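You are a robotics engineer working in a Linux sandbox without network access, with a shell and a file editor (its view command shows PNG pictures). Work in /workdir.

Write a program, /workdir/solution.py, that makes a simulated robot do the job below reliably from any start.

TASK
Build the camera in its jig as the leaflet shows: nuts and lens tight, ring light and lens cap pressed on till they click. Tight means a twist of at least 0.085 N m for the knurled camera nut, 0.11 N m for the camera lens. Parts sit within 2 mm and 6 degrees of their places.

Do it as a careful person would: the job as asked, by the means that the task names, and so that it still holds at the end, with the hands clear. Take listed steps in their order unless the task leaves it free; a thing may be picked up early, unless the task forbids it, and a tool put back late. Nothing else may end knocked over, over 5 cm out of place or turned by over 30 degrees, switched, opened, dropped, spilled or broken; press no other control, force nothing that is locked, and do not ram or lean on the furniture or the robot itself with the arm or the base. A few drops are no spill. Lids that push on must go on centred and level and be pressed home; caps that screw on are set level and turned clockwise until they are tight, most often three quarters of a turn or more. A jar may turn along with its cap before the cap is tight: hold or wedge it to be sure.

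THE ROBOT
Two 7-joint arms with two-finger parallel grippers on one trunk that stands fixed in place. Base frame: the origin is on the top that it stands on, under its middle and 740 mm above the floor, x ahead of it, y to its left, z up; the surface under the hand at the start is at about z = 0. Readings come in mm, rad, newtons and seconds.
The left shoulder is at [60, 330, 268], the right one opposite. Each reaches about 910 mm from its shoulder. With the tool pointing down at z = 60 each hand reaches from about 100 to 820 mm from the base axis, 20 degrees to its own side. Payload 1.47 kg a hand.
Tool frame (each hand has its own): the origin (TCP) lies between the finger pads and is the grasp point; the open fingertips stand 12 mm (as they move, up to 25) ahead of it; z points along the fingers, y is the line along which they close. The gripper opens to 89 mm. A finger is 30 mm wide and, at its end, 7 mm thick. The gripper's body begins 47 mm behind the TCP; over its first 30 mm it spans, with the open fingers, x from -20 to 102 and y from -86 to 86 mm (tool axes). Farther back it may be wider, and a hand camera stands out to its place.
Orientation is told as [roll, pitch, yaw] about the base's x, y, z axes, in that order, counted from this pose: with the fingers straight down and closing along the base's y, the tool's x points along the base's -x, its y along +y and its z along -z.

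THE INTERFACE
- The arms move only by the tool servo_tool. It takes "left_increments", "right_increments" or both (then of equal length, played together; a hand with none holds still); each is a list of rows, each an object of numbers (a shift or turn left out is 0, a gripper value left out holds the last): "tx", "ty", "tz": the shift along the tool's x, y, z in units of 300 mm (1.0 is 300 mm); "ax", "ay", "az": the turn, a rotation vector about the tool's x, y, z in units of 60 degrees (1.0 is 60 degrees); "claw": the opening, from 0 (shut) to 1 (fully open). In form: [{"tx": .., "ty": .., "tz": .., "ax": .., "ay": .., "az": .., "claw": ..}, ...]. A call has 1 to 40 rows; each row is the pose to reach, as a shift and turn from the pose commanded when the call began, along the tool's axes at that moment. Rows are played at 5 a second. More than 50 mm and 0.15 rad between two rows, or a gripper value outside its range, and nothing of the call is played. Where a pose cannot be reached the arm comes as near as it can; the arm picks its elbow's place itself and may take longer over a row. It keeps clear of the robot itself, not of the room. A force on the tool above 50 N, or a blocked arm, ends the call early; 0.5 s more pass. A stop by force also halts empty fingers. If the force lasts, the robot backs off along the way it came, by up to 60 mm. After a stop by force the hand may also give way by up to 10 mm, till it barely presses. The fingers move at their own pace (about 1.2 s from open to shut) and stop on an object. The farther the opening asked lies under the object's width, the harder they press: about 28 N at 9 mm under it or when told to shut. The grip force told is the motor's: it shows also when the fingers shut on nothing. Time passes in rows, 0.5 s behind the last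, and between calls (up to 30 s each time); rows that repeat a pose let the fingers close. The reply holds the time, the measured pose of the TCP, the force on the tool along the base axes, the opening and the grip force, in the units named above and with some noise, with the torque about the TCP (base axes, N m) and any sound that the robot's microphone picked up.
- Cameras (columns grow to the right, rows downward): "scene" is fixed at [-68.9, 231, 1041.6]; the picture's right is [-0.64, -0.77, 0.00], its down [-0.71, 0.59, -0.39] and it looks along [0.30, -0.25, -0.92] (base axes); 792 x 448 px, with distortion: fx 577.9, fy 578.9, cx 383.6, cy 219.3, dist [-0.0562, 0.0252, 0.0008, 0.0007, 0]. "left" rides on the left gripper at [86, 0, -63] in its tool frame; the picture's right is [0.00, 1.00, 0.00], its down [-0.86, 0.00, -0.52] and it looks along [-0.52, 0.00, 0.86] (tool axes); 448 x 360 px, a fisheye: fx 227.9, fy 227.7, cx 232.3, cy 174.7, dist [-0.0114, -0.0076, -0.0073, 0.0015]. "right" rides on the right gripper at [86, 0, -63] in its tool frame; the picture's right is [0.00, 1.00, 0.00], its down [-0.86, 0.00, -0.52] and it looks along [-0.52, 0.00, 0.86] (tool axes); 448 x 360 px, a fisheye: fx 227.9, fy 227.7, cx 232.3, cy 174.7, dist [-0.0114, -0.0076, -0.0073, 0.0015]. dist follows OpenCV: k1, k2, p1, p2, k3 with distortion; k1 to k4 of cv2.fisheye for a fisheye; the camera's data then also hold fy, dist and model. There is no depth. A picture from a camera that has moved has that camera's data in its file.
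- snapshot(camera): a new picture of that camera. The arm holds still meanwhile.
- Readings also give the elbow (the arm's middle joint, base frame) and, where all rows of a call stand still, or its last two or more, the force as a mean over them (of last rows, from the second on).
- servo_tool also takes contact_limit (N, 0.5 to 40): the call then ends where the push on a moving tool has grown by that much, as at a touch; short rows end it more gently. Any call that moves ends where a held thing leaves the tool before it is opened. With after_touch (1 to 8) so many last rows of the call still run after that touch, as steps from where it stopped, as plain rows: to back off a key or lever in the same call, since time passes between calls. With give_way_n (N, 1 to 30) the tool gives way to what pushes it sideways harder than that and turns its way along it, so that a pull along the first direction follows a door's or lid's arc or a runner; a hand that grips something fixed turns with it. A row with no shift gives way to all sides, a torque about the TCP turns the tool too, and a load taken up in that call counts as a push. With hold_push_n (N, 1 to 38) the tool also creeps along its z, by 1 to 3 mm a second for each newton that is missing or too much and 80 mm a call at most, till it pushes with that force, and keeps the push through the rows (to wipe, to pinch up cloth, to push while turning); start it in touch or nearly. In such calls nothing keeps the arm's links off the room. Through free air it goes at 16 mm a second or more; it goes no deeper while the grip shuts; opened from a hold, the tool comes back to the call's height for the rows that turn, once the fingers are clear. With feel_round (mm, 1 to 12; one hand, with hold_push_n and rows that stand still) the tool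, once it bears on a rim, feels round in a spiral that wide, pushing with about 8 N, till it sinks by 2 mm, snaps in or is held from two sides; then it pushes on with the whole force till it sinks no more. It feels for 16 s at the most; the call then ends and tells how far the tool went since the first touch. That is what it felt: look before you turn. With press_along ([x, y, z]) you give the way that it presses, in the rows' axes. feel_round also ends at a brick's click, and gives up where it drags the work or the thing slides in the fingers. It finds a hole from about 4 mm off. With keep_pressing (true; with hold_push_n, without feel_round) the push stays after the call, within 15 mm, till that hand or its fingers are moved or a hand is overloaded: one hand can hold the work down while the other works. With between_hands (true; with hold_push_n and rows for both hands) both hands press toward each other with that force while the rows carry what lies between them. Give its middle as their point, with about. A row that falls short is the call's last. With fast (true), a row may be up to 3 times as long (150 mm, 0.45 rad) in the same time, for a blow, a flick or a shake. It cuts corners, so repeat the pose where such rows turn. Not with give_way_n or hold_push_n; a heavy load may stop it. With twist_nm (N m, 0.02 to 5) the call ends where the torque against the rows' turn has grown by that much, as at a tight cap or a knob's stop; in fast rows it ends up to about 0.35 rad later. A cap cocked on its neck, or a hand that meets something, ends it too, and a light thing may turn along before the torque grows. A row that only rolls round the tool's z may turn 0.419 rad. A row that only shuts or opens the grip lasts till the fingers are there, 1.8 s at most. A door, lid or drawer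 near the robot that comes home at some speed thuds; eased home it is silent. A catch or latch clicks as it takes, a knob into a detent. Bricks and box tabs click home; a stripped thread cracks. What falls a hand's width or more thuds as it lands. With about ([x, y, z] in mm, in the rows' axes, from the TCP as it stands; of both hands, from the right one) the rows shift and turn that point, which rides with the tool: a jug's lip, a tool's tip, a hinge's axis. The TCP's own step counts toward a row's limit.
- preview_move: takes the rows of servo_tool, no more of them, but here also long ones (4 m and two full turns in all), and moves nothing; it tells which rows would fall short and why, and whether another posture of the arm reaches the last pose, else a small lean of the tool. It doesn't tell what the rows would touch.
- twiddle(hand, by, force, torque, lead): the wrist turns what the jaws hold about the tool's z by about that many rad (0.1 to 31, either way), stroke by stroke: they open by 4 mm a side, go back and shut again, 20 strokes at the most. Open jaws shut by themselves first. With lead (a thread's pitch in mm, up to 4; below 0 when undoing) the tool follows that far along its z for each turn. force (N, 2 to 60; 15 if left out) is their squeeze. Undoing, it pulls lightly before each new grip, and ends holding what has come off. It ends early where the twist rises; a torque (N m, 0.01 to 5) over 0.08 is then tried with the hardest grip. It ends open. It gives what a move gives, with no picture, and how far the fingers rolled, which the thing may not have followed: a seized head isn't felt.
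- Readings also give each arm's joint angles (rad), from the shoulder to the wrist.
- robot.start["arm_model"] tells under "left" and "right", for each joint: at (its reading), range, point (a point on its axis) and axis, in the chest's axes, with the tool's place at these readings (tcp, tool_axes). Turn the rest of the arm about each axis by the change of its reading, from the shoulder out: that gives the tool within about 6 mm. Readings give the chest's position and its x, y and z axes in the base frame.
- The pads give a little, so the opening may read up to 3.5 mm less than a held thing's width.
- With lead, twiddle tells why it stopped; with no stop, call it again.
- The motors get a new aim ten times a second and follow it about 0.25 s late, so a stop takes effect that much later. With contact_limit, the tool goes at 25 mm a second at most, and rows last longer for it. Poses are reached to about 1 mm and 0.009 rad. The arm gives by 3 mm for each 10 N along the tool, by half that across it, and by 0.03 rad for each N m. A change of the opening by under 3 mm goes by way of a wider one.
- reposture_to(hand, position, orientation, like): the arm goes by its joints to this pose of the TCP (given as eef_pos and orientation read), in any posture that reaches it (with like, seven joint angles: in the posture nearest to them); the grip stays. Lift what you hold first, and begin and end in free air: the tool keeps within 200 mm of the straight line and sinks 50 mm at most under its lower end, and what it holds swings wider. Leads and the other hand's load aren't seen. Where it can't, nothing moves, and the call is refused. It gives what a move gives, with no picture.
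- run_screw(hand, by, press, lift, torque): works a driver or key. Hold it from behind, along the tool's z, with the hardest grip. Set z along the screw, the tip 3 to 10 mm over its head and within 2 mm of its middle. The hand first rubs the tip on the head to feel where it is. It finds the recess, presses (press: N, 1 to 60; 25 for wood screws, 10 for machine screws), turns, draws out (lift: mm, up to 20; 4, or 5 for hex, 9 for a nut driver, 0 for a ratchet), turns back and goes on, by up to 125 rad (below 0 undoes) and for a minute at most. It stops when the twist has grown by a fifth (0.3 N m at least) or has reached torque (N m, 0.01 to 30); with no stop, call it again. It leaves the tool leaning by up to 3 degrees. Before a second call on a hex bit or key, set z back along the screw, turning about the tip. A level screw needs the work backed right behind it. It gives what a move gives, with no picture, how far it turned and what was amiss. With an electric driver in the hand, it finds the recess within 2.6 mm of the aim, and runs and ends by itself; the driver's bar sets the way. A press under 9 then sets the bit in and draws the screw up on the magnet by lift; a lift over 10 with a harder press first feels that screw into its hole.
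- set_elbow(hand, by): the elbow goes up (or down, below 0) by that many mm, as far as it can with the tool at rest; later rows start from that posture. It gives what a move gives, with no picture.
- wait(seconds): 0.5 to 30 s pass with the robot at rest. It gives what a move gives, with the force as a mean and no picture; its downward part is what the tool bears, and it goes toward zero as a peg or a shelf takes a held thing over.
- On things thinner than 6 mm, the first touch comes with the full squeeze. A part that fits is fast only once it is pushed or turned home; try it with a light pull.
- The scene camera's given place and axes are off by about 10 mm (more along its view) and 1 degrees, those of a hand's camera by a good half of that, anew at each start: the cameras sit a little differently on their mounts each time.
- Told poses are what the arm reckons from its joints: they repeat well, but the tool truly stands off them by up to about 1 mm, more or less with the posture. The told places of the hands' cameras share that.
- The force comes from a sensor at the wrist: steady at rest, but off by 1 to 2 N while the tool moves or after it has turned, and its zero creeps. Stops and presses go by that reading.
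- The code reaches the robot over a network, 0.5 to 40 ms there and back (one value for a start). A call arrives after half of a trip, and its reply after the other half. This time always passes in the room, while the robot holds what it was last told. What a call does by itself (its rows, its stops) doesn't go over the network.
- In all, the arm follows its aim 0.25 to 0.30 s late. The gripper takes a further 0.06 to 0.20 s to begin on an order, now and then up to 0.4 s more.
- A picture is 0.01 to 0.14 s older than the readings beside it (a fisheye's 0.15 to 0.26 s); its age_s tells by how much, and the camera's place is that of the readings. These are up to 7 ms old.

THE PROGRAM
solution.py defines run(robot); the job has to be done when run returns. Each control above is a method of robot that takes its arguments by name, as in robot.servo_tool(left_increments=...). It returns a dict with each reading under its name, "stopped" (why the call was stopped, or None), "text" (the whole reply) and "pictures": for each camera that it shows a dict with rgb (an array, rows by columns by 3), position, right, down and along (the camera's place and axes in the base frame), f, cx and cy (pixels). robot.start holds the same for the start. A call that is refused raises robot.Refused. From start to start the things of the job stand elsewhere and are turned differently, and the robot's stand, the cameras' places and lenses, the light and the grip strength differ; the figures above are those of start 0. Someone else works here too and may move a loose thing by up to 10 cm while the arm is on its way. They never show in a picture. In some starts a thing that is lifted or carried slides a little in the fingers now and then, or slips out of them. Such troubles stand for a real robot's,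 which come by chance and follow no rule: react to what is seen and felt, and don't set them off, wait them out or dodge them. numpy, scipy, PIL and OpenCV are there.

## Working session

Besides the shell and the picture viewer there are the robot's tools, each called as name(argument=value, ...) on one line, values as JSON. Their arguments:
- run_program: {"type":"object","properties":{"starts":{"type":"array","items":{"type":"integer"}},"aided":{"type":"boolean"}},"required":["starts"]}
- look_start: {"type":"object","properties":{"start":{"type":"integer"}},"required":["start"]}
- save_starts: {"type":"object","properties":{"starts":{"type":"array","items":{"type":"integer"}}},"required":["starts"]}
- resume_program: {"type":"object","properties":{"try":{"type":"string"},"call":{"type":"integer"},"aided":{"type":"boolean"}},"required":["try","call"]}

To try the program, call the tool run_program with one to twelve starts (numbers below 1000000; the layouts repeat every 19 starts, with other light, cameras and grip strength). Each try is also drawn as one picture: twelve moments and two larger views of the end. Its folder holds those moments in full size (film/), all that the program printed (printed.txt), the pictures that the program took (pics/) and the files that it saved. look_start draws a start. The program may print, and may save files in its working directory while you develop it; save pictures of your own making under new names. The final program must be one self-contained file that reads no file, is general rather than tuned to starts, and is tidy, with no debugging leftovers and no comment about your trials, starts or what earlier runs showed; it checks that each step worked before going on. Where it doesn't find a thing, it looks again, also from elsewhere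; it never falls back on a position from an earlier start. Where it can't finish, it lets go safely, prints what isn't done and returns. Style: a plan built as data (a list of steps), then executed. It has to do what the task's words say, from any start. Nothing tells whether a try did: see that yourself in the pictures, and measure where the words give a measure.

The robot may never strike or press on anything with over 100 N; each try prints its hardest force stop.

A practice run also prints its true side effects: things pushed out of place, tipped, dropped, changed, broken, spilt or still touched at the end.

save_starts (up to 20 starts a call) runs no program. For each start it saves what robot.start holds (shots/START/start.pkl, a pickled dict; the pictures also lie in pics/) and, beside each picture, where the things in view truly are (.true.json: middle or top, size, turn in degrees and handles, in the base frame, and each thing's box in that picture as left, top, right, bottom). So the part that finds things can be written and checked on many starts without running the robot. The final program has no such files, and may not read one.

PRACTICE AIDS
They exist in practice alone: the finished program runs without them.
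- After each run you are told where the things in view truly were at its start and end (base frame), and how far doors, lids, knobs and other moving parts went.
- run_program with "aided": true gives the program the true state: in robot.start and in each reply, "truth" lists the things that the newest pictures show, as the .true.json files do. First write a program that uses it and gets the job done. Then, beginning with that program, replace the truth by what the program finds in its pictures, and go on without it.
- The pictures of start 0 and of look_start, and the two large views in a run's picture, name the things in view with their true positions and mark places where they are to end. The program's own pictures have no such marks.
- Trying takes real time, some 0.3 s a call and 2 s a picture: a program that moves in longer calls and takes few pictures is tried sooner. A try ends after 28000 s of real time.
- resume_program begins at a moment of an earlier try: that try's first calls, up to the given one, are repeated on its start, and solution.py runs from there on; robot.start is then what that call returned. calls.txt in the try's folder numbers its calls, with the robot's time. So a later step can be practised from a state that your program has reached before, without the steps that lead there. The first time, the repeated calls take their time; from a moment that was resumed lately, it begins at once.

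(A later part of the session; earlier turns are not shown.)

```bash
# ---------------------------------------------------------------- choosing a grasp

PITCHES = (0.0, 0.2, -0.2, 0.35, -0.35, 0.5, -0.5, 0.65, -0.65, 0.8, -0.8, 1.0, -1.0)
Move = namedtuple('Move', 'cost hand grasp goal')  # grasp: the tool's pose in the frame of the part


@lru_cache
def grasps(part, pitch):
    """Tool poses in the part's frame, pitched so far off its axis, each with its cost; the firmest first."""
    grip, found = part.grip, []
    middle, length = (grip.low + grip.high) / 2, grip.high - grip.low
    line = np.linspace(grip.low, grip.high, 31)[:, None] * Z
    for aside, deeper in itertools.product((0, -5, 5, -9, 9, -12, 12), (0, -2.5, 2.5, -5, 5, -8)):
        tips = shift(z=middle) @ spin(pitch, Y) @ shift(aside, 0, grip.bite - middle - deeper)
        across, _, up = apply(inv(tips), line).T
        contact = length * np.mean((np.abs(across) < 14) & (up > min(0.5, length / 4)) & (up < 30))
        tool = tips @ shift(z=fingertip(grip.width)) @ DOWN
        if (contact >= min(4, length) and tips[2, 3] - 15.6 * abs(math.sin(pitch)) >= grip.floor
                and apply(inv(tool), part.outline)[:, 2].min() > -42):
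            found.append(((abs(aside) + abs(deeper)) / 12 + 2 / max(contact, 4), tool))
    return sorted(found, key=lambda entry: entry[0])


def moves(hands, thing, relief, pitches, goals):
    """Ways to take the thing to one of the goals (cost, pose) that leave room for the hand, the easiest first."""
    part, pose = thing.part, relief.grounded(thing)
    width, directions, found = part.grip.width, [], []
    for hand, pitch, way in itertools.product(hands, pitches, range(part.grip.ways)):
        turn = spin(2 * math.pi * way / part.grip.ways)
        if grasps(part, pitch) and abs((pose @ turn)[2, 1]) < (0.15 if thing.lying else 0.5):
            directions.append((hand.strain(pose @ turn @ grasps(part, pitch)[0][1]), hand, pitch, turn))
    for strain, hand, pitch, turn in sorted(directions, key=lambda entry: entry[0]):
        if strain == math.inf or len(found) >= 60:
            break
        for cost, grasp in ((cost, turn @ grasp) for cost, grasp in grasps(part, pitch)):
            cost += strain + relief.crowding(pose @ grasp, width)
            ends = [] if cost == math.inf else [(extra + hand.strain(goal @ grasp), goal) for extra, goal in goals]
            best = Move(math.inf, hand, grasp, None)
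            for extra, goal in sorted(ends, key=lambda entry: entry[0]):
                if cost + extra < best.cost:
                    total = cost + extra + relief.crowding(goal @ grasp, width)
                    best = Move(total, hand, grasp, goal) if total < best.cost else best
            if best.goal is not None:
                found.append(best)
                break
    return sorted(found, key=lambda move: move.cost)


def seats(step, jig, thing):
    """The poses, each with its cost, in which a part can be let go on the build. It keeps facing as it does."""
    part, height = step.part, step.seat + (step.finish.travel if isinstance(step.finish, Thread) else 0)
    if part.sides:
        facing = heading(inv(jig) @ thing.pose)
        return [(0.0, jig @ shift(*step.at, height) @ spin(facing - wrap(facing, 2 * math.pi / part.sides)))]
    heights = [(0.0, height)] + [(1.0, step.entry - 11)] * (thing.lying and step.entry - 11 > height)
    return [(cost, jig @ shift(*step.at, z) @ spin(k * math.pi / 12)) for cost, z in heights for k in range(24)]


def rests(hands, thing, relief):
    """Poses, each with its cost, in which a part can be stood on free ground that is easy to reach."""
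    def cost(spot):
        return min(hand.strain(hand.over(spot, OPEN)) for hand in hands) + norm(spot - thing.middle) / 500

    spots = []
    for spot in sorted(relief.free_spots(1.2 * thing.part.radius + 30), key=cost):
        if len(spots) < 3 and all(norm(spot - other) > 60 for other in [thing.middle, *spots]):
            spots.append(spot)
    return [(cost(spot), frame(spot) @ spin(k * math.pi / 6)) for spot in spots for k in range(12)]


EOF
cat > src/70_build.py <<'EOF'
# ---------------------------------------------------------------- building

# Where each hand looks over the table from: bearing to its own side, and distance from its shoulder.
LOOKOUTS = ((0.9, 280), (0.3, 280), (-0.4, 280), (-1.0, 280), (-1.1, 440), (-0.7, 440), (-0.3, 440), (0.15, 440),
            (0.6, 440))
TRIES = 6


class Builder:
    def __init__(self, robot):
        self.link = Link(robot)
        self.hands = [Hand(self.link, side) for side in ('left', 'right')]
        self.bench = Bench([hand.shoulder for hand in self.hands])
        self.relief = None
        self.waiting = [step.part for step in PLAN]  # the parts that are not built in yet
        self.failed = []                             # the grasps tried in this step: hand, tool pose

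    def travel(self, hand, pose):
        self.make_way(hand)
        hand.follow(hand.route(hand.aim, pose, self.relief, hand.load))

    def make_way(self, hand):
        for other in self.hands:
            if other is not hand:
                other.park(self.relief)

    def survey(self, winding):
        """Pictures of the whole table, with the hand that took each."""
        views = []
        for hand in self.hands:
            self.make_way(hand)
            hand.park(self.relief)
            hand.set_gap(OPEN)
            for bearing, distance in LOOKOUTS:
                way = hand.arc(hand.aim, hand.from_polar(hand.sign * bearing, distance, 320, winding))
                with suppress(Setback):
                    hand.follow(way)
                views.append((hand, hand.look()))
        return views

    def chart(self, views):
        for hand, view in views:
            view.remount(hand.mount)
        self.bench.chart([view for _, view in views], self.waiting)
        self.relief = Relief(self.bench)

    def get_bearings(self):
        """Finds the jig, learns from it how the cameras sit, and then finds all else."""
        for winding in WINDINGS:
            views = self.survey(winding)
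            jig = find_jig([view for _, view in views], self.bench.robot)
            if jig is not None:
                break
        else:
            raise Setback('the jig was not found')
        self.bench.jig = Thing(JIG, jig)
        self.bench.find_furniture([view for _, view in views])
        self.relief = Relief(self.bench)
        for hand in self.hands[::-1]:
            close_ups = []
            for pose in calibration_poses(hand, jig):
                self.travel(hand, pose)
                close_ups.append(hand.look())
            hand.mount, hand.jig, match = calibrate(close_ups, jig)
            if match < 0.35:
                raise Setback(f'the {hand.side} camera could not be calibrated')
        self.bench.jig.pose = frame(np.mean([hand.jig[:3, 3] for hand in self.hands], 0) * [1, 1, 0]) @ spin(heading(hand.jig))
        self.chart(views)

    def close_views(self, hand, pose):
        """Two views of what lies under the hand at this pose; the hand stays over it, as low as is safe."""
        hover = shift(z=hand.headroom(pose, self.relief, hand.load, 9)) @ pose
        aside = frame(15 * Z - 50 * hover[:3, 0] * [1, 1, 0]) @ hover
        aside = shift(z=max(0, hand.headroom(aside, self.relief, hand.load, 9))) @ aside
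        self.make_way(hand)
        if not hand.reaches(hand.route(hand.aim, aside, self.relief, hand.load)):
            aside = shift(z=60) @ hover
        views = []
        for stop in (aside, hover):
            self.travel(hand, stop)
            views.append(hand.look())
        return views

    def choose(self, thing, step):
        """The way to take the thing, and whether it leads to its seat or only to a better place to take it from."""
        relief = Relief(self.bench, thing)
        to_seat, to_rest = seats(step, self.bench.jig.pose, thing), rests(self.hands, thing, relief)
        for pitches, goals in ((PITCHES[:1], to_seat), (PITCHES, to_rest), (PITCHES, to_seat)):
            found = moves(self.hands, thing, relief, pitches, goals)
            for move in sorted(found, key=lambda move: move.cost + self.distrust(move, thing))[:30]:
                hand, start, end = move.hand, thing.pose @ move.grasp, move.goal @ move.grasp
                self.make_way(hand)
                if hand.reaches(hand.route(hand.aim, start, self.relief, None),
                                hand.route(start, end, relief, Thing(thing.part, inv(move.grasp)))):
                    return move, goals is to_seat
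        raise Setback(f'no way was found to take the {thing.part.name}')

    def distrust(self, move, thing):
        tool = thing.pose @ move.grasp
        return sum(2.0 for hand, tried in self.failed if hand is move.hand and norm(turn_of(inv(tried) @ tool)) < 0.5)

    def spot(self, part):
        """The nearest loose part of this kind; it is looked for from elsewhere if none is known."""
        for winding in (*WINDINGS[1:], None):
            things = [thing for thing in self.bench.loose if thing.part is part]
            if things:
                return min(things, key=lambda thing: norm(thing.middle - self.bench.jig.middle))
            if winding:
                self.chart(self.survey(winding))
        raise Setback(f'the {part.name} was not found')

    def measure(self, hand, thing, grasp):
        """Measures the thing from close by; gives whether the grasp still suits it."""
        self.make_way(hand)
        if hand.gap < OPEN - 3:
            hand.set_gap(OPEN)
        views, others = self.close_views(hand, thing.pose @ grasp), self.bench.besides(thing)
        pose, match = refine(views, thing.part, thing.pose, 5, others)
        if match < 0.55:
            pose, match = max((pose, match), locate(views, thing.part, thing.middle * [1, 1, 0], others), key=lambda fit: fit[1])
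        if match < 0.45:
            self.bench.duds.append(thing.middle)
            raise Setback(f'the {thing.part.name} is not where it was seen')
        turned = norm(turn_of(inv(thing.pose) @ pose))
        thing.pose = pose
        self.relief, without = Relief(self.bench), Relief(self.bench, thing)
        return turned < 0.3 and without.crowding(without.grounded(thing) @ grasp, thing.part.grip.width) < math.inf

    def pick_up(self, hand, thing, grasp):
        part, tool = thing.part, thing.pose @ grasp
        self.failed.append((hand, tool))
        hand.set_gap(part.grip.width + PLAY)
        hand.move(shift(z=hand.aim[2, 3] - tool[2, 3]) @ tool)
        hand.lower(tool[2, 3], 8, 5)
        if hand.pose[2, 3] > tool[2, 3] + 2.5:
            raise Setback(f'the fingers met something on their way to the {part.name}')
        hand.settle(tool, 0.4)
        held = inv(grasp)
        held[[0, 2], 3] = (inv(hand.pose) @ thing.pose)[[0, 2], 3]
        hand.set_gap(0)
        if not hand.holds(part):
            raise Setback(f'the fingers did not close on the {part.name}')
        hand.load = Thing(part, held)
        self.bench.loose.remove(thing)
        self.relief = Relief(self.bench)
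        hand.rise(15, 4)

    def let_go(self, hand):
        """Opens the fingers a little; gives the thing as it then stands."""
        thing = Thing(hand.load.part, hand.pose @ hand.load.pose)
        hand.set_gap(thing.part.grip.width + PLAY)
        hand.load = None
        return thing

    def withdraw(self, hand):
        """Raises the empty hand clear of all things and opens it."""
        self.relief = Relief(self.bench)
        hand.rise(max(5, hand.headroom(hand.aim, self.relief, None, 9)))
        hand.set_gap(OPEN)

    def put_down(self, hand, goal):
        tool = goal @ inv(hand.load.pose)
        self.travel(hand, shift(z=12) @ tool)
        hand.lower(tool[2, 3] - 4, 5, 2)
        thing = self.let_go(hand)
        thing.pose = goal
        self.bench.loose.append(thing)
        self.withdraw(hand)

    def fetch(self, step):
        """Takes up the step's part, if need be by way of a better place; gives the move that brings it to its seat."""
        thing = self.spot(step.part)
        for _ in range(5):
            move, direct = self.choose(thing, step)
            if self.measure(move.hand, thing, move.grasp):
                self.pick_up(move.hand, thing, move.grasp)
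                if direct:
                    return move
                self.put_down(move.hand, move.goal)
                thing = self.bench.loose[-1]
        raise Setback(f'the {step.part.name} could not be taken up')

    def check_load(self, hand, view):
        """Finds out whether the load is still held, and follows it if it has slid in the fingers."""
        load = hand.load
        if not hand.holds(load.part):
            raise Setback(f'the {load.part.name} slipped out of the fingers')
        expected, solids = view.tool @ load.pose, load.part.solids
        pose, match = align([view], solids, expected, [1, 1, 1, 0.03, 0.03, 0.03], (4, 3, 2, 2))
        if match < 0.35 or norm((pose - expected)[:3, 3]) > 1.3:
            raise Setback(f'the {load.part.name} slid in the fingers')

    def measure_build(self, hand, views):
        """How the build, which has some play in its nest, stands off its place on the chart, as this arm sees it."""
        solids = [solid._replace(edges='') if solid in NEST else solid for solid in self.bench.jig.part.solids]
        others = [Thing(hand.load.part, view.tool @ hand.load.pose) for view in views] if hand.load else []
        pose, match = align(views, solids, hand.jig, [1, 1, 0.2, 1e-4, 1e-4, 0.02], (4, 3, 2, 2), others)
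        return (pose if match > 0.2 else hand.jig) @ inv(self.bench.jig.pose)

    def insert(self, step, move):
        """Brings the held part down to its seat and lets go; gives how the build stands off the chart."""
        hand, firm = move.hand, isinstance(step.finish, Click)
        depth = step.entry - move.goal[2, 3]
        for attempt in range(3):
            views = self.close_views(hand, move.goal @ move.grasp)
            self.check_load(hand, views[-1])
            offset = self.measure_build(hand, views)
            tool = offset @ move.goal @ inv(hand.load.pose)
            home = tool[2, 3] + min(3.5, depth / 2)
            hand.settle(shift(z=depth + 2.5) @ tool)
            hand.lower(tool[2, 3] - 2, 6, 2)
            if hand.pose[2, 3] > home and attempt:
                hand.push(10, feel_round=3)
                hand.lower(tool[2, 3] - 2, 6, 2)
            if hand.pose[2, 3] <= home:
                self.let_go(hand)
                return offset
        raise Setback(f'the {step.part.name} would not go on')

    def screw(self, hand, step, seat):
        """Turns the part down its thread till it is tight, and proves that by a second try."""
        thread, width = step.finish, step.part.grip.width
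        needed, turned, stops = 2 * math.pi * thread.travel / thread.pitch, 0.0, 0
        while stops < 2:
            if turned > needed + 40:
                raise Setback(f'the {step.part.name} turns without getting tight')
            height = thread.bite + thread.travel * max(0, 1 - turned / needed)
            tool = hand.over(apply(seat, height * Z), width)
            if not turned and not stops:
                self.travel(hand, shift(z=hand.headroom(tool, self.relief, None, 6)) @ tool)
                hand.set_gap(width + PLAY)
                hand.lower(tool[2, 3], 8, 5)
            hand.follow(hand.arc(hand.aim, tool))
            hand.settle(tool, 0.4)
            angle, tight = hand.twiddle(12.0, thread.pitch, thread.tight * (1.45 if turned < needed + 12 else 1.2))
            turned, stops = turned + angle, (stops * (angle < 0.6) + 1) * tight
        hand.set_gap(width + PLAY)
        self.withdraw(hand)
        if turned < needed / 2:
            raise Setback(f'the {step.part.name} seized above its seat')

    def press(self, hand, step, seat, clicks):
        """Presses on the part with the fingertips, harder each time, till it has clicked."""
        tool = hand.over(apply(seat, step.part.height * Z), step.finish.gap)
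        self.travel(hand, shift(z=hand.headroom(tool, self.relief, None, 6)) @ tool)
        hand.set_gap(step.finish.gap)
        hand.lower(tool[2, 3] - 2, 6, 3)
        for force in (16, 26, 36):
            hand.push(force)
            if self.link.clicks > clicks:
                break
        self.withdraw(hand)
        if self.link.clicks == clicks:
            raise Setback(f'the {step.part.name} did not click')

    def inspect(self, hand, step, pose):
        """Checks that the part is seen where it belongs, if need be also from the other side."""
        part, others = step.part, [self.bench.jig]
        for _ in range(2):
            seen, match = align([hand.look()], part.solids, pose, [1, 1, 0.5, 0.02, 0.02, 0.02], (4, 3, 2, 2), others)
            if match > 0.3 and norm((seen - pose)[:3, 3]) < 2:
                return
            bearing, distance, height, winding = hand.polar(hand.aim)[:4]
            self.travel(hand, hand.from_polar(bearing, distance, height + 20, winding + math.copysign(2, math.pi - winding)))
        raise Setback(f'the {part.name} is not seen in its place')

    def recover(self):
        """Stands a held part on free ground, frees the hands and charts the table again."""
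        for hand in self.hands:
            if hand.load and hand.holds(hand.load.part):
                self.rest_load(hand)
            elif hand.load or hand.gap < OPEN - 3:
                hand.load = None
                hand.set_gap(min(OPEN, hand.gap + PLAY))
                self.withdraw(hand)

    def rest_load(self, hand):
        load = hand.load
        goals = rests([hand], Thing(load.part, hand.pose @ load.pose), self.relief)
        costs = [cost + hand.strain(goal @ inv(load.pose)) + self.relief.crowding(goal @ inv(load.pose), load.part.grip.width)
                 for cost, goal in goals]
        for index in np.argsort(costs)[:12]:
            goal = goals[index][1]
            if costs[index] < math.inf and hand.reaches(hand.route(hand.aim, goal @ inv(load.pose), self.relief, load)):
                return self.put_down(hand, goal)
        raise Setback(f'there is no place to put the {load.part.name} down')

    def carry_out(self, step):
        self.failed, self.bench.duds, clicks = [], [], self.link.clicks
        for attempt in range(TRIES):
            try:
                move = self.fetch(step)
                hand, offset = move.hand, self.insert(step, move)
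                break
            except Setback as setback:
                if attempt == TRIES - 1:
                    raise
                print(f'Trying again: {setback}.')
                self.recover()
                self.chart(self.survey(WINDINGS[0]))
        jig = self.bench.jig
        below, seat = jig.part, offset @ jig.pose @ shift(*step.at, step.seat)
        jig.part = replace(below, solids=below.solids + moved(step.part.solids, *step.at, step.seat))
        self.waiting.remove(step.part)
        self.withdraw(hand)
        if isinstance(step.finish, Thread):
            self.screw(hand, step, seat)
        elif isinstance(step.finish, Click):
            self.press(hand, step, seat, clicks)
        self.inspect(hand, step, seat)

    def finish(self):
        self.recover()
        for hand in self.hands:
            hand.park(self.relief)


def run(robot):
    builder, done = Builder(robot), 0
    try:
        builder.get_bearings()
        for step in PLAN:
            builder.carry_out(step)
            done += 1
    except Setback as setback:
        print(f'Stopped: {setback}. Not done: {", ".join(step.part.name for step in PLAN[done:])}.')
    else:
        print('The camera is built.')
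    with suppress(Setback):
        builder.finish()
EOF
python3 - <<'EOF'
s = open('/workdir/dev/src/10_head.py').read()
s = s.replace("from dataclasses import", "from contextlib import suppress\nfrom dataclasses import")
open('/workdir/dev/src/10_head.py', 'w').write(s)
s = open('/workdir/dev/src/70_build.py').read()
s = s.replace("TRIES = 6\n", "WINDINGS = (math.pi, math.pi + 0.9, math.pi - 0.9)  # how the wrist is turned for a first, second and third look\nTRIES = 6\n")
open('/workdir/dev/src/70_build.py', 'w').write(s)
s = open('/workdir/dev/src/36_bench.py').read()
s = s.replace('''    def chart(self, views, parts):
        """Finds the leaflet behind the jig, the trays beside it and these parts afresh, the large before the small."""
        self.loose = []
''', '''    def find_furniture(self, views):
        """Starts the chart afresh, with the leaflet behind the jig and the trays beside it."""
        self.loose = []
''').replace('''                self.loose.append(Thing(part, pose))
        overhead =''', '''                self.loose.append(Thing(part, pose))

    def chart(self, views, parts):
        """Finds all things afresh; of these parts, the large before the small."""
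        self.find_furniture(views)
        overhead =''')
s = s.replace('''    def __init__(self, bench, without=None):
        self.known = np.zeros(self.SIZE, np.float32)
        for thing in bench.besides(without):''', '''    def __init__(self, bench, without=None):
        self.known = np.zeros(self.SIZE, np.float32)
        for thing in bench.besides(without):''')
open('/workdir/dev/src/36_bench.py', 'w').write(s)
s = open('/workdir/dev/src/40_hand.py').read()
a = s.index("    def headroom("); b = s.index("    def rows(")
s = s[:a] + '''    def route(self, start, end, relief, load):
        """Up, round the shoulder and down again; on a long way high enough for a part in an unknown place."""
        room, floor = (25, 62) if norm((end - start)[:2, 3]) > 70 else (8, 0)
        level = max(pose[2, 3] + relief.headroom(pose, load, room, floor) for pose in [start] + self.arc(start, end))
        up, over = (shift(z=max(0, level - pose[2, 3])) @ pose for pose in (start, end))
        legs = between(start, up, 22, 0.13), self.arc(up, over), between(over, end, 22, 0.13)
        return [pose for leg in legs if len(leg) > 1 for pose in leg + leg[-1:]] + [end] if any(len(leg) > 1 for leg in legs) else [up, over, end]

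''' + s[b:]
s = s.replace('''        legs = between(start, up, 22, 0.13), self.arc(up, over), between(over, end, 22, 0.13)
        return [pose for leg in legs if len(leg) > 1 for pose in leg + leg[-1:]] + [end] if any(len(leg) > 1 for leg in legs) else [up, over, end]
''', '''        return between(start, up, 22, 0.13) + [up] + self.arc(up, over) + [over] + between(over, end, 22, 0.13)
''')
open('/workdir/dev/src/40_hand.py', 'w').write(s)
s = open('/workdir/dev/src/36_bench.py').read()
s = s.replace('''    def grounded(self''', '''    def headroom(self, tool, load, room, floor=0):
        """How far the tool has to be raised for the hand and its load to have this room, and to be over the floor."""
        if load:
            points = [*hand_points(load.part.grip.width, load.part.grip.width), apply(load.pose, load.part.outline)]
        else:
            points = [*hand_points(OPEN, 30), hand_points(50, 30)[0], hand_points(10, 30)[0]]
        points = apply(tool, np.vstack(points))
        return max(room - self.clearance(points, 12), floor - points[:, 2].min())

    def grounded(self''')
open('/workdir/dev/src/36_bench.py', 'w').write(s)
s = open('/workdir/dev/src/70_build.py').read()
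import re
s = re.sub(r"hand\.headroom\(([^,]+), self\.relief, ([^,]+), (\d+)\)", r"self.relief.headroom(\1, \2, \3)", s)
open('/workdir/dev/src/70_build.py', 'w').write(s)
s = open('/workdir/dev/src/50_calib.py').read()
s = s.replace("def calibration_poses", '''def find_jig(views, others):
    """The jig's rough pose, or None. Each view is taken by itself, as the cameras are not calibrated yet."""
    for place, _ in Overhead(views, others).spots(JIG)[:4]:
        fits = [locate([view], JIG, place, others) for view in nearest_views(views, place, others, 3)]
        fits = [fit for fit in fits if fit[1] > 0.35]
        if len(fits) > 1:
            best, _ = max(fits, key=lambda fit: fit[1])
            return frame(np.mean([pose[:3, 3] for pose, _ in fits], 0)) @ spin(wrap(heading(best), math.pi))
    return None


def calibration_poses''')
s = s.replace("[3, 3, 1, 1e-4", "[3, 3, 0.3, 1e-4")
open('/workdir/dev/src/50_calib.py', 'w').write(s)
EOF
grep -n headroom src/*.py
cat > t10.py <<'EOF'
exec(open('/workdir/dev/off.py').read())
import os
class FakeRobot:
    class Refused(Exception): pass
    def __init__(self): self.start = pickle.load(open('/workdir/shots/0/start.pkl', 'rb'))
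for run in sys.argv[1:]:
    s = int(run.split('start')[1]); V = views(run, 'survey')[:18]; T = truths(s)
    b = Builder(FakeRobot())
    mounts = [v.mount for v in V]
    for v in V: v.remount(np.zeros(6))
    t0 = time.time(); j = find_jig(V, b.bench.robot); print('==', s, 'jig', p6(j), [t for t in T if t['name'] == 'camera back'][0]['centre'], round(time.time() - t0, 1))
    for v, m in zip(V, mounts): v.remount(m)
    b.bench.jig = Thing(JIG, shift(*[t for t in T if t['name'] == 'camera back'][0]['centre'][:2]))
    b.bench.chart(V, b.waiting)
    for step in PLAN:
        thing = b.spot(step.part); t0 = time.time()
        relief = Relief(b.bench, thing); t1 = time.time()
        to_seat, to_rest = seats(step, b.bench.jig.pose, thing), rests(b.hands, thing, relief)
        for k, (pitches, goals) in enumerate(((PITCHES[:1], to_seat), (PITCHES, to_rest), (PITCHES, to_seat))):
            found = moves(b.hands, thing, relief, pitches, goals)
            if found: break
        m = found[0] if found else None
        w = step.part.grip.width
        print(f'{step.part.name:16s}', thing.middle.round(), 'phase', k, 'n', len(found), *([] if not m else ['cost %.1f' % m.cost, m.hand.side, 'wind %.1f>%.1f' % (m.hand.polar(thing.pose @ m.grasp)[3], m.hand.polar(m.goal @ m.grasp)[3]), 'tilt %.2f>%.2f' % (lean(thing.pose @ m.grasp @ DOWN), lean(m.goal @ m.grasp @ DOWN)), 'crowd', relief.crowding(relief.grounded(thing) @ m.grasp, w), relief.crowding(m.goal @ m.grasp, w), 'tip', apply(m.grasp, fingertip(w) * Z).round(1), m.goal[:3, 3].round()]), '%.1f+%.1fs' % (t1 - t0, time.time() - t1))
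        b.bench.loose.remove(thing); jig = b.bench.jig
        jig.part = replace(jig.part, solids=jig.part.solids + moved(step.part.solids, *step.at, step.seat))
EOF
python3 t10.py 022_start1 022_start3 022_start13 022_start14
```

```text
src/36_bench.py:113:    def headroom(self, tool, load, room, floor=0):
src/40_hand.py:94:        level = max(pose[2, 3] + relief.headroom(pose, load, room, floor) for pose in [start] + self.arc(start, end))
src/70_build.py:73:        hover = shift(z=self.relief.headroom(pose, hand.load, 9)) @ pose
src/70_build.py:75:        aside = shift(z=max(0, self.relief.headroom(aside, hand.load, 9))) @ aside
src/70_build.py:159:        hand.rise(max(5, self.relief.headroom(hand.aim, None, 9)))
src/70_build.py:231:                self.travel(hand, shift(z=self.relief.headroom(tool, None, 6)) @ tool)
src/70_build.py:246:        self.travel(hand, shift(z=self.relief.headroom(tool, None, 6)) @ tool)
== 1 jig [303.4   28.75  -0.     0.     0.    -0.09] [305.0, 30.0, 47.0] 5.0
power board      [379. 279.  20.] phase 0 n 6 cost 1.0 left wind 3.3>4.0 tilt 0.00>0.00 crowd 0.0 0.4 tip [ 0.   0.  -2.2] [305.  30.  35.] 0.4+0.5s
spacer           [ 51. 226.   8.] phase 1 n 60 cost 2.8 left wind 4.0>2.9 tilt 0.50>0.50 crowd 0.0 0.0 tip [-3.8  3.8  8.6] [180.  90.   0.] 0.3+1.6s
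spacer           [256. 372.   9.] phase 0 n 20 cost 2.4 left wind 3.2>3.0 tilt 0.00>0.00 crowd 0.0 1.2 tip [0. 0. 6.] [286.  49.  37.] 0.3+0.8s
sensor board     [376. 191.  18.] phase 0 n 6 cost 1.4 left wind 1.9>2.5 tilt 0.00>0.00 crowd 0.4 0.4 tip [ 0.   0.  -2.5] [305.  30.  53.] 0.2+0.4s
shell            [304. 237.  22.] phase 0 n 6 cost 0.2 left wind 3.5>4.0 tilt 0.00>0.00 crowd 0.0 0.0 tip [ 0.  0. 15.] [305.  30.  28.] 0.2+0.4s
front plate      [299. 154.  15.] phase 0 n 14 cost 0.4 left wind 3.9>3.0 tilt 0.00>0.00 crowd 0.0 0.0 tip [0.  0.  7.2] [305.  30.  62.] 0.2+0.6s
nut              [407.  -4.   7.] phase 0 n 37 cost 0.3 right wind 3.2>3.0 tilt 0.00>0.00 crowd 0.0 0.0 tip [0.  0.  5.5] [324.  11.  72.] 0.3+0.8s
nut              [386. -74.   7.] phase 0 n 4 cost 1.7 right wind 4.0>3.2 tilt 0.00>0.00 crowd 0.4 0.0 tip [ 0.  12.   5.5] [286.  49.  72.] 0.2+0.9s
infrared filter  [ 321. -316.    5.] phase 0 n 40 cost 0.6 right wind 3.1>4.5 tilt 0.00>0.00 crowd 0.0 0.0 tip [0. 0. 6.] [305.  30.  71.] 0.3+0.8s
lens             [ 228. -117.   28.] phase 0 n 40 cost 0.2 right wind 3.0>3.2 tilt 0.00>0.00 crowd 0.0 0.0 tip [ 0.  0. 16.] [305.  30.  70.] 0.2+0.7s
ring light       [ 372. -221.   11.] phase 0 n 39 cost 0.4 right wind 4.4>3.2 tilt 0.00>0.00 crowd 0.0 0.0 tip [0. 0. 3.] [305.  30.  94.] 0.2+0.6s
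lens cap         [ 314. -120.   10.] phase 0 n 39 cost 0.3 right wind 2.5>3.2 tilt 0.00>0.00 crowd 0.0 0.0 tip [0. 0. 3.] [305.  30. 110.] 0.2+0.7s
== 3 jig [251.39 -18.96  -0.     0.     0.     0.08] [255.0, -20.0, 47.0] 4.2
power board      [317. 228.  20.] phase 0 n 5 cost 1.0 left wind 3.5>4.2 tilt 0.00>0.00 crowd 0.0 0.4 tip [ 0.   0.  -2.2] [255. -20.  35.] 0.2+0.4s
spacer           [380. -46.   8.] phase 0 n 30 cost 1.5 left wind 3.0>3.1 tilt 0.00>0.00 crowd 0.0 1.2 tip [0. 0. 6.] [274. -39.  37.] 0.2+1.0s
spacer           [369. 318.   9.] phase 0 n 20 cost 1.4 left wind 3.2>3.2 tilt 0.00>0.00 crowd 0.0 1.2 tip [0. 0. 6.] [236.  -1.  37.] 0.2+0.7s
sensor board     [317. 141.  16.] phase 0 n 6 cost 1.0 left wind 2.2>2.6 tilt 0.00>0.00 crowd 0.0 0.4 tip [ 0.   0.  -2.5] [255. -20.  53.] 0.2+0.4s
shell            [242. 186.  19.] phase 0 n 6 cost 0.6 left wind 2.2>2.6 tilt 0.00>0.00 crowd 0.0 0.0 tip [ 0.  0. 15.] [255. -20.  28.] 0.3+0.4s
front plate      [ 169. -317.    9.] phase 2 n 0 0.2+0.4s
nut              [ 74. -32.   2.] phase 1 n 40 cost 2.2 left wind 4.1>3.9 tilt 0.35>0.35 crowd 0.4 0.0 tip [ 0.1 -0.1  8. ] [155. -85.   0.] 0.2+3.6s
nut              [  42. -252.    6.] phase 1 n 23 cost 4.3 right wind 3.2>3.1 tilt 0.50>0.50 crowd 0.0 0.0 tip [ 1.1 -4.  10.3] [ 305. -260.    5.] 0.3+2.0s
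infrared filter  [ 218. -195.   10.] phase 0 n 40 cost 1.4 right wind 3.2>4.5 tilt 0.00>0.00 crowd 0.0 0.0 tip [0. 0. 6.] [255. -20.  71.] 0.2+0.7s
lens             [ 122. -182.   23.] phase 1 n 60 cost 1.5 right wind 3.0>3.4 tilt 0.35>0.35 crowd 0.0 0.0 tip [ 0.6  1.  15.8] [ 305. -260.    5.] 0.3+1.2s
ring light       [ 361. -398.    5.] phase 0 n 20 cost 0.2 right wind 3.1>3.2 tilt 0.00>0.00 crowd 0.0 0.0 tip [0. 0. 3.] [255. -20.  94.] 0.2+0.5s
lens cap         [ 233. -394.    1.] phase 1 n 60 cost 1.5 right wind 3.2>3.3 tilt 0.20>0.20 crowd 0.0 0.0 tip [-0.1  0.   5.5] [ 305. -435.    0.] 0.2+1.5s
== 13 jig [358.89 -23.23  -0.     0.     0.    -0.58] [355.0, -20.0, 47.0] 4.0
power board      [402. 224.  20.] phase 0 n 7 cost 1.0 left wind 3.5>4.0 tilt 0.00>0.00 crowd 0.0 0.4 tip [ 0.   0.  -2.2] [355. -20.  35.] 0.1+0.4s
spacer           [438.   1.  10.] phase 0 n 40 cost 1.6 left wind 1.2>3.2 tilt 0.00>0.00 crowd 0.0 0.0 tip [ 0.  0. 11.] [374. -39.  37.] 0.1+0.9s
spacer           [395.  70.   6.] phase 2 n 2 cost 4.8 right wind 3.9>3.8 tilt 0.56>1.00 crowd 0.4 0.0 tip [-4.8  0.  -3.2] [336.  -1.  67.] 0.2+1.5s
sensor board     [406. 136.  19.] phase 0 n 8 cost 1.0 left wind 2.1>2.4 tilt 0.00>0.00 crowd 0.0 0.4 tip [ 0.   0.  -2.5] [355. -20.  53.] 0.2+0.5s
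shell            [275. 319.  18.] phase 0 n 6 cost 0.9 left wind 2.7>4.0 tilt 0.00>0.00 crowd 0.0 0.0 tip [ 0.  0. 15.] [355. -20.  28.] 0.2+0.4s
front plate      [ 363. -345.    5.] phase 0 n 9 cost 1.3 right wind 3.5>4.2 tilt 0.00>0.00 crowd 0.4 0.4 tip [0.  0.  7.2] [355. -20.  62.] 0.2+0.5s
nut              [ 448. -267.   10.] phase 0 n 20 cost 0.2 right wind 3.2>3.2 tilt 0.00>0.00 crowd 0.0 0.0 tip [0.  0.  5.5] [374. -39.  72.] 0.2+0.6s
nut              [ 497. -292.    6.] phase 0 n 4 cost 1.5 right wind 2.3>3.1 tilt 0.00>0.00 crowd 1.2 0.0 tip [0.  0.  5.5] [336.  -1.  72.] 0.2+0.8s
infrared filter  [ 311. -243.    8.] phase 0 n 32 cost 0.7 right wind 2.5>4.7 tilt 0.00>0.00 crowd 0.0 0.0 tip [0. 0. 6.] [355. -20.  71.] 0.2+0.8s
lens             [ 166. -207.   23.] phase 1 n 60 cost 1.3 right wind 3.1>2.7 tilt 0.35>0.35 crowd 0.0 0.0 tip [ 0.8  0.8 15.8] [155. -85.   0.] 0.2+1.1s
ring light       [242. -60.   5.] phase 0 n 37 cost 0.2 right wind 3.2>3.1 tilt 0.00>0.00 crowd 0.0 0.0 tip [0. 0. 3.] [355. -20.  94.] 0.2+0.7s
lens cap         [ 243. -365.    3.] phase 0 n 20 cost 1.5 right wind 3.1>3.1 tilt 0.00>0.00 crowd 0.0 0.0 tip [0. 0. 3.] [355. -20. 110.] 0.2+0.6s
== 14 jig [ 353.4  -122.77    0.      0.      0.      0.08] [355.0, -120.0, 47.0] 4.2
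power board      [417. 130.  17.] phase 0 n 7 cost 1.2 left wind 3.7>4.1 tilt 0.00>0.00 crowd 0.0 0.4 tip [ 0.   0.  -2.2] [ 355. -120.   35.] 0.2+0.5s
spacer           [460. 207.   7.] phase 0 n 40 cost 1.7 left wind 3.2>3.1 tilt 0.00>0.00 crowd 0.0 1.2 tip [0. 0. 6.] [ 374. -139.   37.] 0.2+1.0s
spacer           [383. 224.   7.] phase 0 n 39 cost 1.6 left wind 3.2>3.1 tilt 0.00>0.00 crowd 0.0 1.2 tip [0. 0. 6.] [ 336. -101.   37.] 0.2+1.0s
sensor board     [417.  42.  13.] phase 0 n 8 cost 1.6 right wind 3.9>4.1 tilt 0.00>0.00 crowd 0.4 0.4 tip [ 0.   0.  -2.5] [ 355. -120.   53.] 0.2+0.5s
shell            [343.  86.  17.] phase 0 n 8 cost 0.3 right wind 3.7>4.1 tilt 0.00>0.00 crowd 0.0 0.0 tip [ 0.  0. 15.] [ 355. -120.   28.] 0.3+0.4s
front plate      [ 410. -466.    6.] phase 0 n 7 cost 0.5 right wind 3.8>2.0 tilt 0.00>0.00 crowd 0.0 0.0 tip [0.  0.  7.2] [ 355. -120.   62.] 0.2+0.5s
nut              [460. -99.   6.] phase 0 n 29 cost 0.3 right wind 3.7>3.1 tilt 0.00>0.00 crowd 0.0 0.0 tip [0.  0.  5.5] [ 374. -139.   72.] 0.2+0.8s
nut              [ 402. -253.   11.] phase 0 n 26 cost 0.8 right wind 1.9>3.2 tilt 0.00>0.00 crowd 0.4 0.0 tip [0.  0.  5.5] [ 336. -101.   72.] 0.2+0.8s
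infrared filter  [ 257. -181.    5.] phase 0 n 40 cost 0.8 right wind 2.5>1.7 tilt 0.00>0.00 crowd 0.0 0.0 tip [0. 0. 6.] [ 355. -120.   71.] 0.3+0.8s
lens             [ 397. -331.   28.] phase 0 n 19 cost 0.2 right wind 3.1>3.0 tilt 0.00>0.00 crowd 0.0 0.0 tip [ 0.  0. 16.] [ 355. -120.   70.] 0.2+0.6s
ring light       [ 253. -485.    4.] phase 0 n 20 cost 0.5 right wind 3.0>3.0 tilt 0.00>0.00 crowd 0.0 0.0 tip [0. 0. 3.] [ 355. -120.   94.] 0.2+0.6s
lens cap         [ 332. -433.    4.] phase 0 n 6 cost 1.2 right wind 1.9>3.0 tilt 0.00>0.00 crowd 0.4 0.0 tip [-0. -5.  3.] [ 355. -120.  110.] 0.3+0.7s
```

```bash
cd /workdir; ls runs/022_start1 runs/022_start1/pics | head -24; head -8 runs/022_start1/calls.txt | cut -c1-150; du -sh runs; df -h /workdir | tail -1
```

```text
runs/022_start1:
calls.txt
film
film.png
log.pkl
pics
printed.txt
solution.py

runs/022_start1/pics:
000_left.json
000_left.png
000_right.json
000_right.png
000_scene.json
000_scene.png
005_right.json
005_right.png
007_right.json
007_right.png
009_right.json
009_right.png
012_right.json
012_right.png
1 6.9 s servo_tool
2 13.7 s servo_tool
3 13.7 s snapshot
4 15.5 s servo_tool
5 15.6 s snapshot
6 17.6 s servo_tool
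7 17.6 s snapshot
8 19.4 s servo_tool
334M	runs
/dev/vda        252G  1.8G   80G   3% /
```

```bash
cd /workdir; ls dev dev/src; wc -l dev/src/*.py; cat dev/build.sh
```

```text
dev:
ba.py
base0.py
build.sh
cal0_left.pkl
cal0_right.pkl
crops.py
dbg.py
exp1.py
exp10.py
exp2.py
exp3.py
exp4.py
exp5.py
exp6.py
exp7.py
exp8.py
exp9.py
exp_common.py
mjig.py
mparts.py
off.py
old
res0.py
src
t1.py
t10.py
t2.py
t3.py
t4.py
t5.py
t6.py
t7.py
t8.py
t9.py
util.py
vis0.py

dev/src:
10_head.py
20_shapes.py
30_vision.py
35_find.py
36_bench.py
40_hand.py
50_calib.py
60_grasp.py
70_build.py
   81 dev/src/10_head.py
  206 dev/src/20_shapes.py
  215 dev/src/30_vision.py
  117 dev/src/35_find.py
  143 dev/src/36_bench.py
  195 dev/src/40_hand.py
   48 dev/src/50_calib.py
   70 dev/src/60_grasp.py
  331 dev/src/70_build.py
 1406 total
#!/bin/bash
# usage: build.sh [extra files...]  -> /workdir/solution.py
cd /workdir/dev; cat src/*.py "$@" > /workdir/solution.py
```

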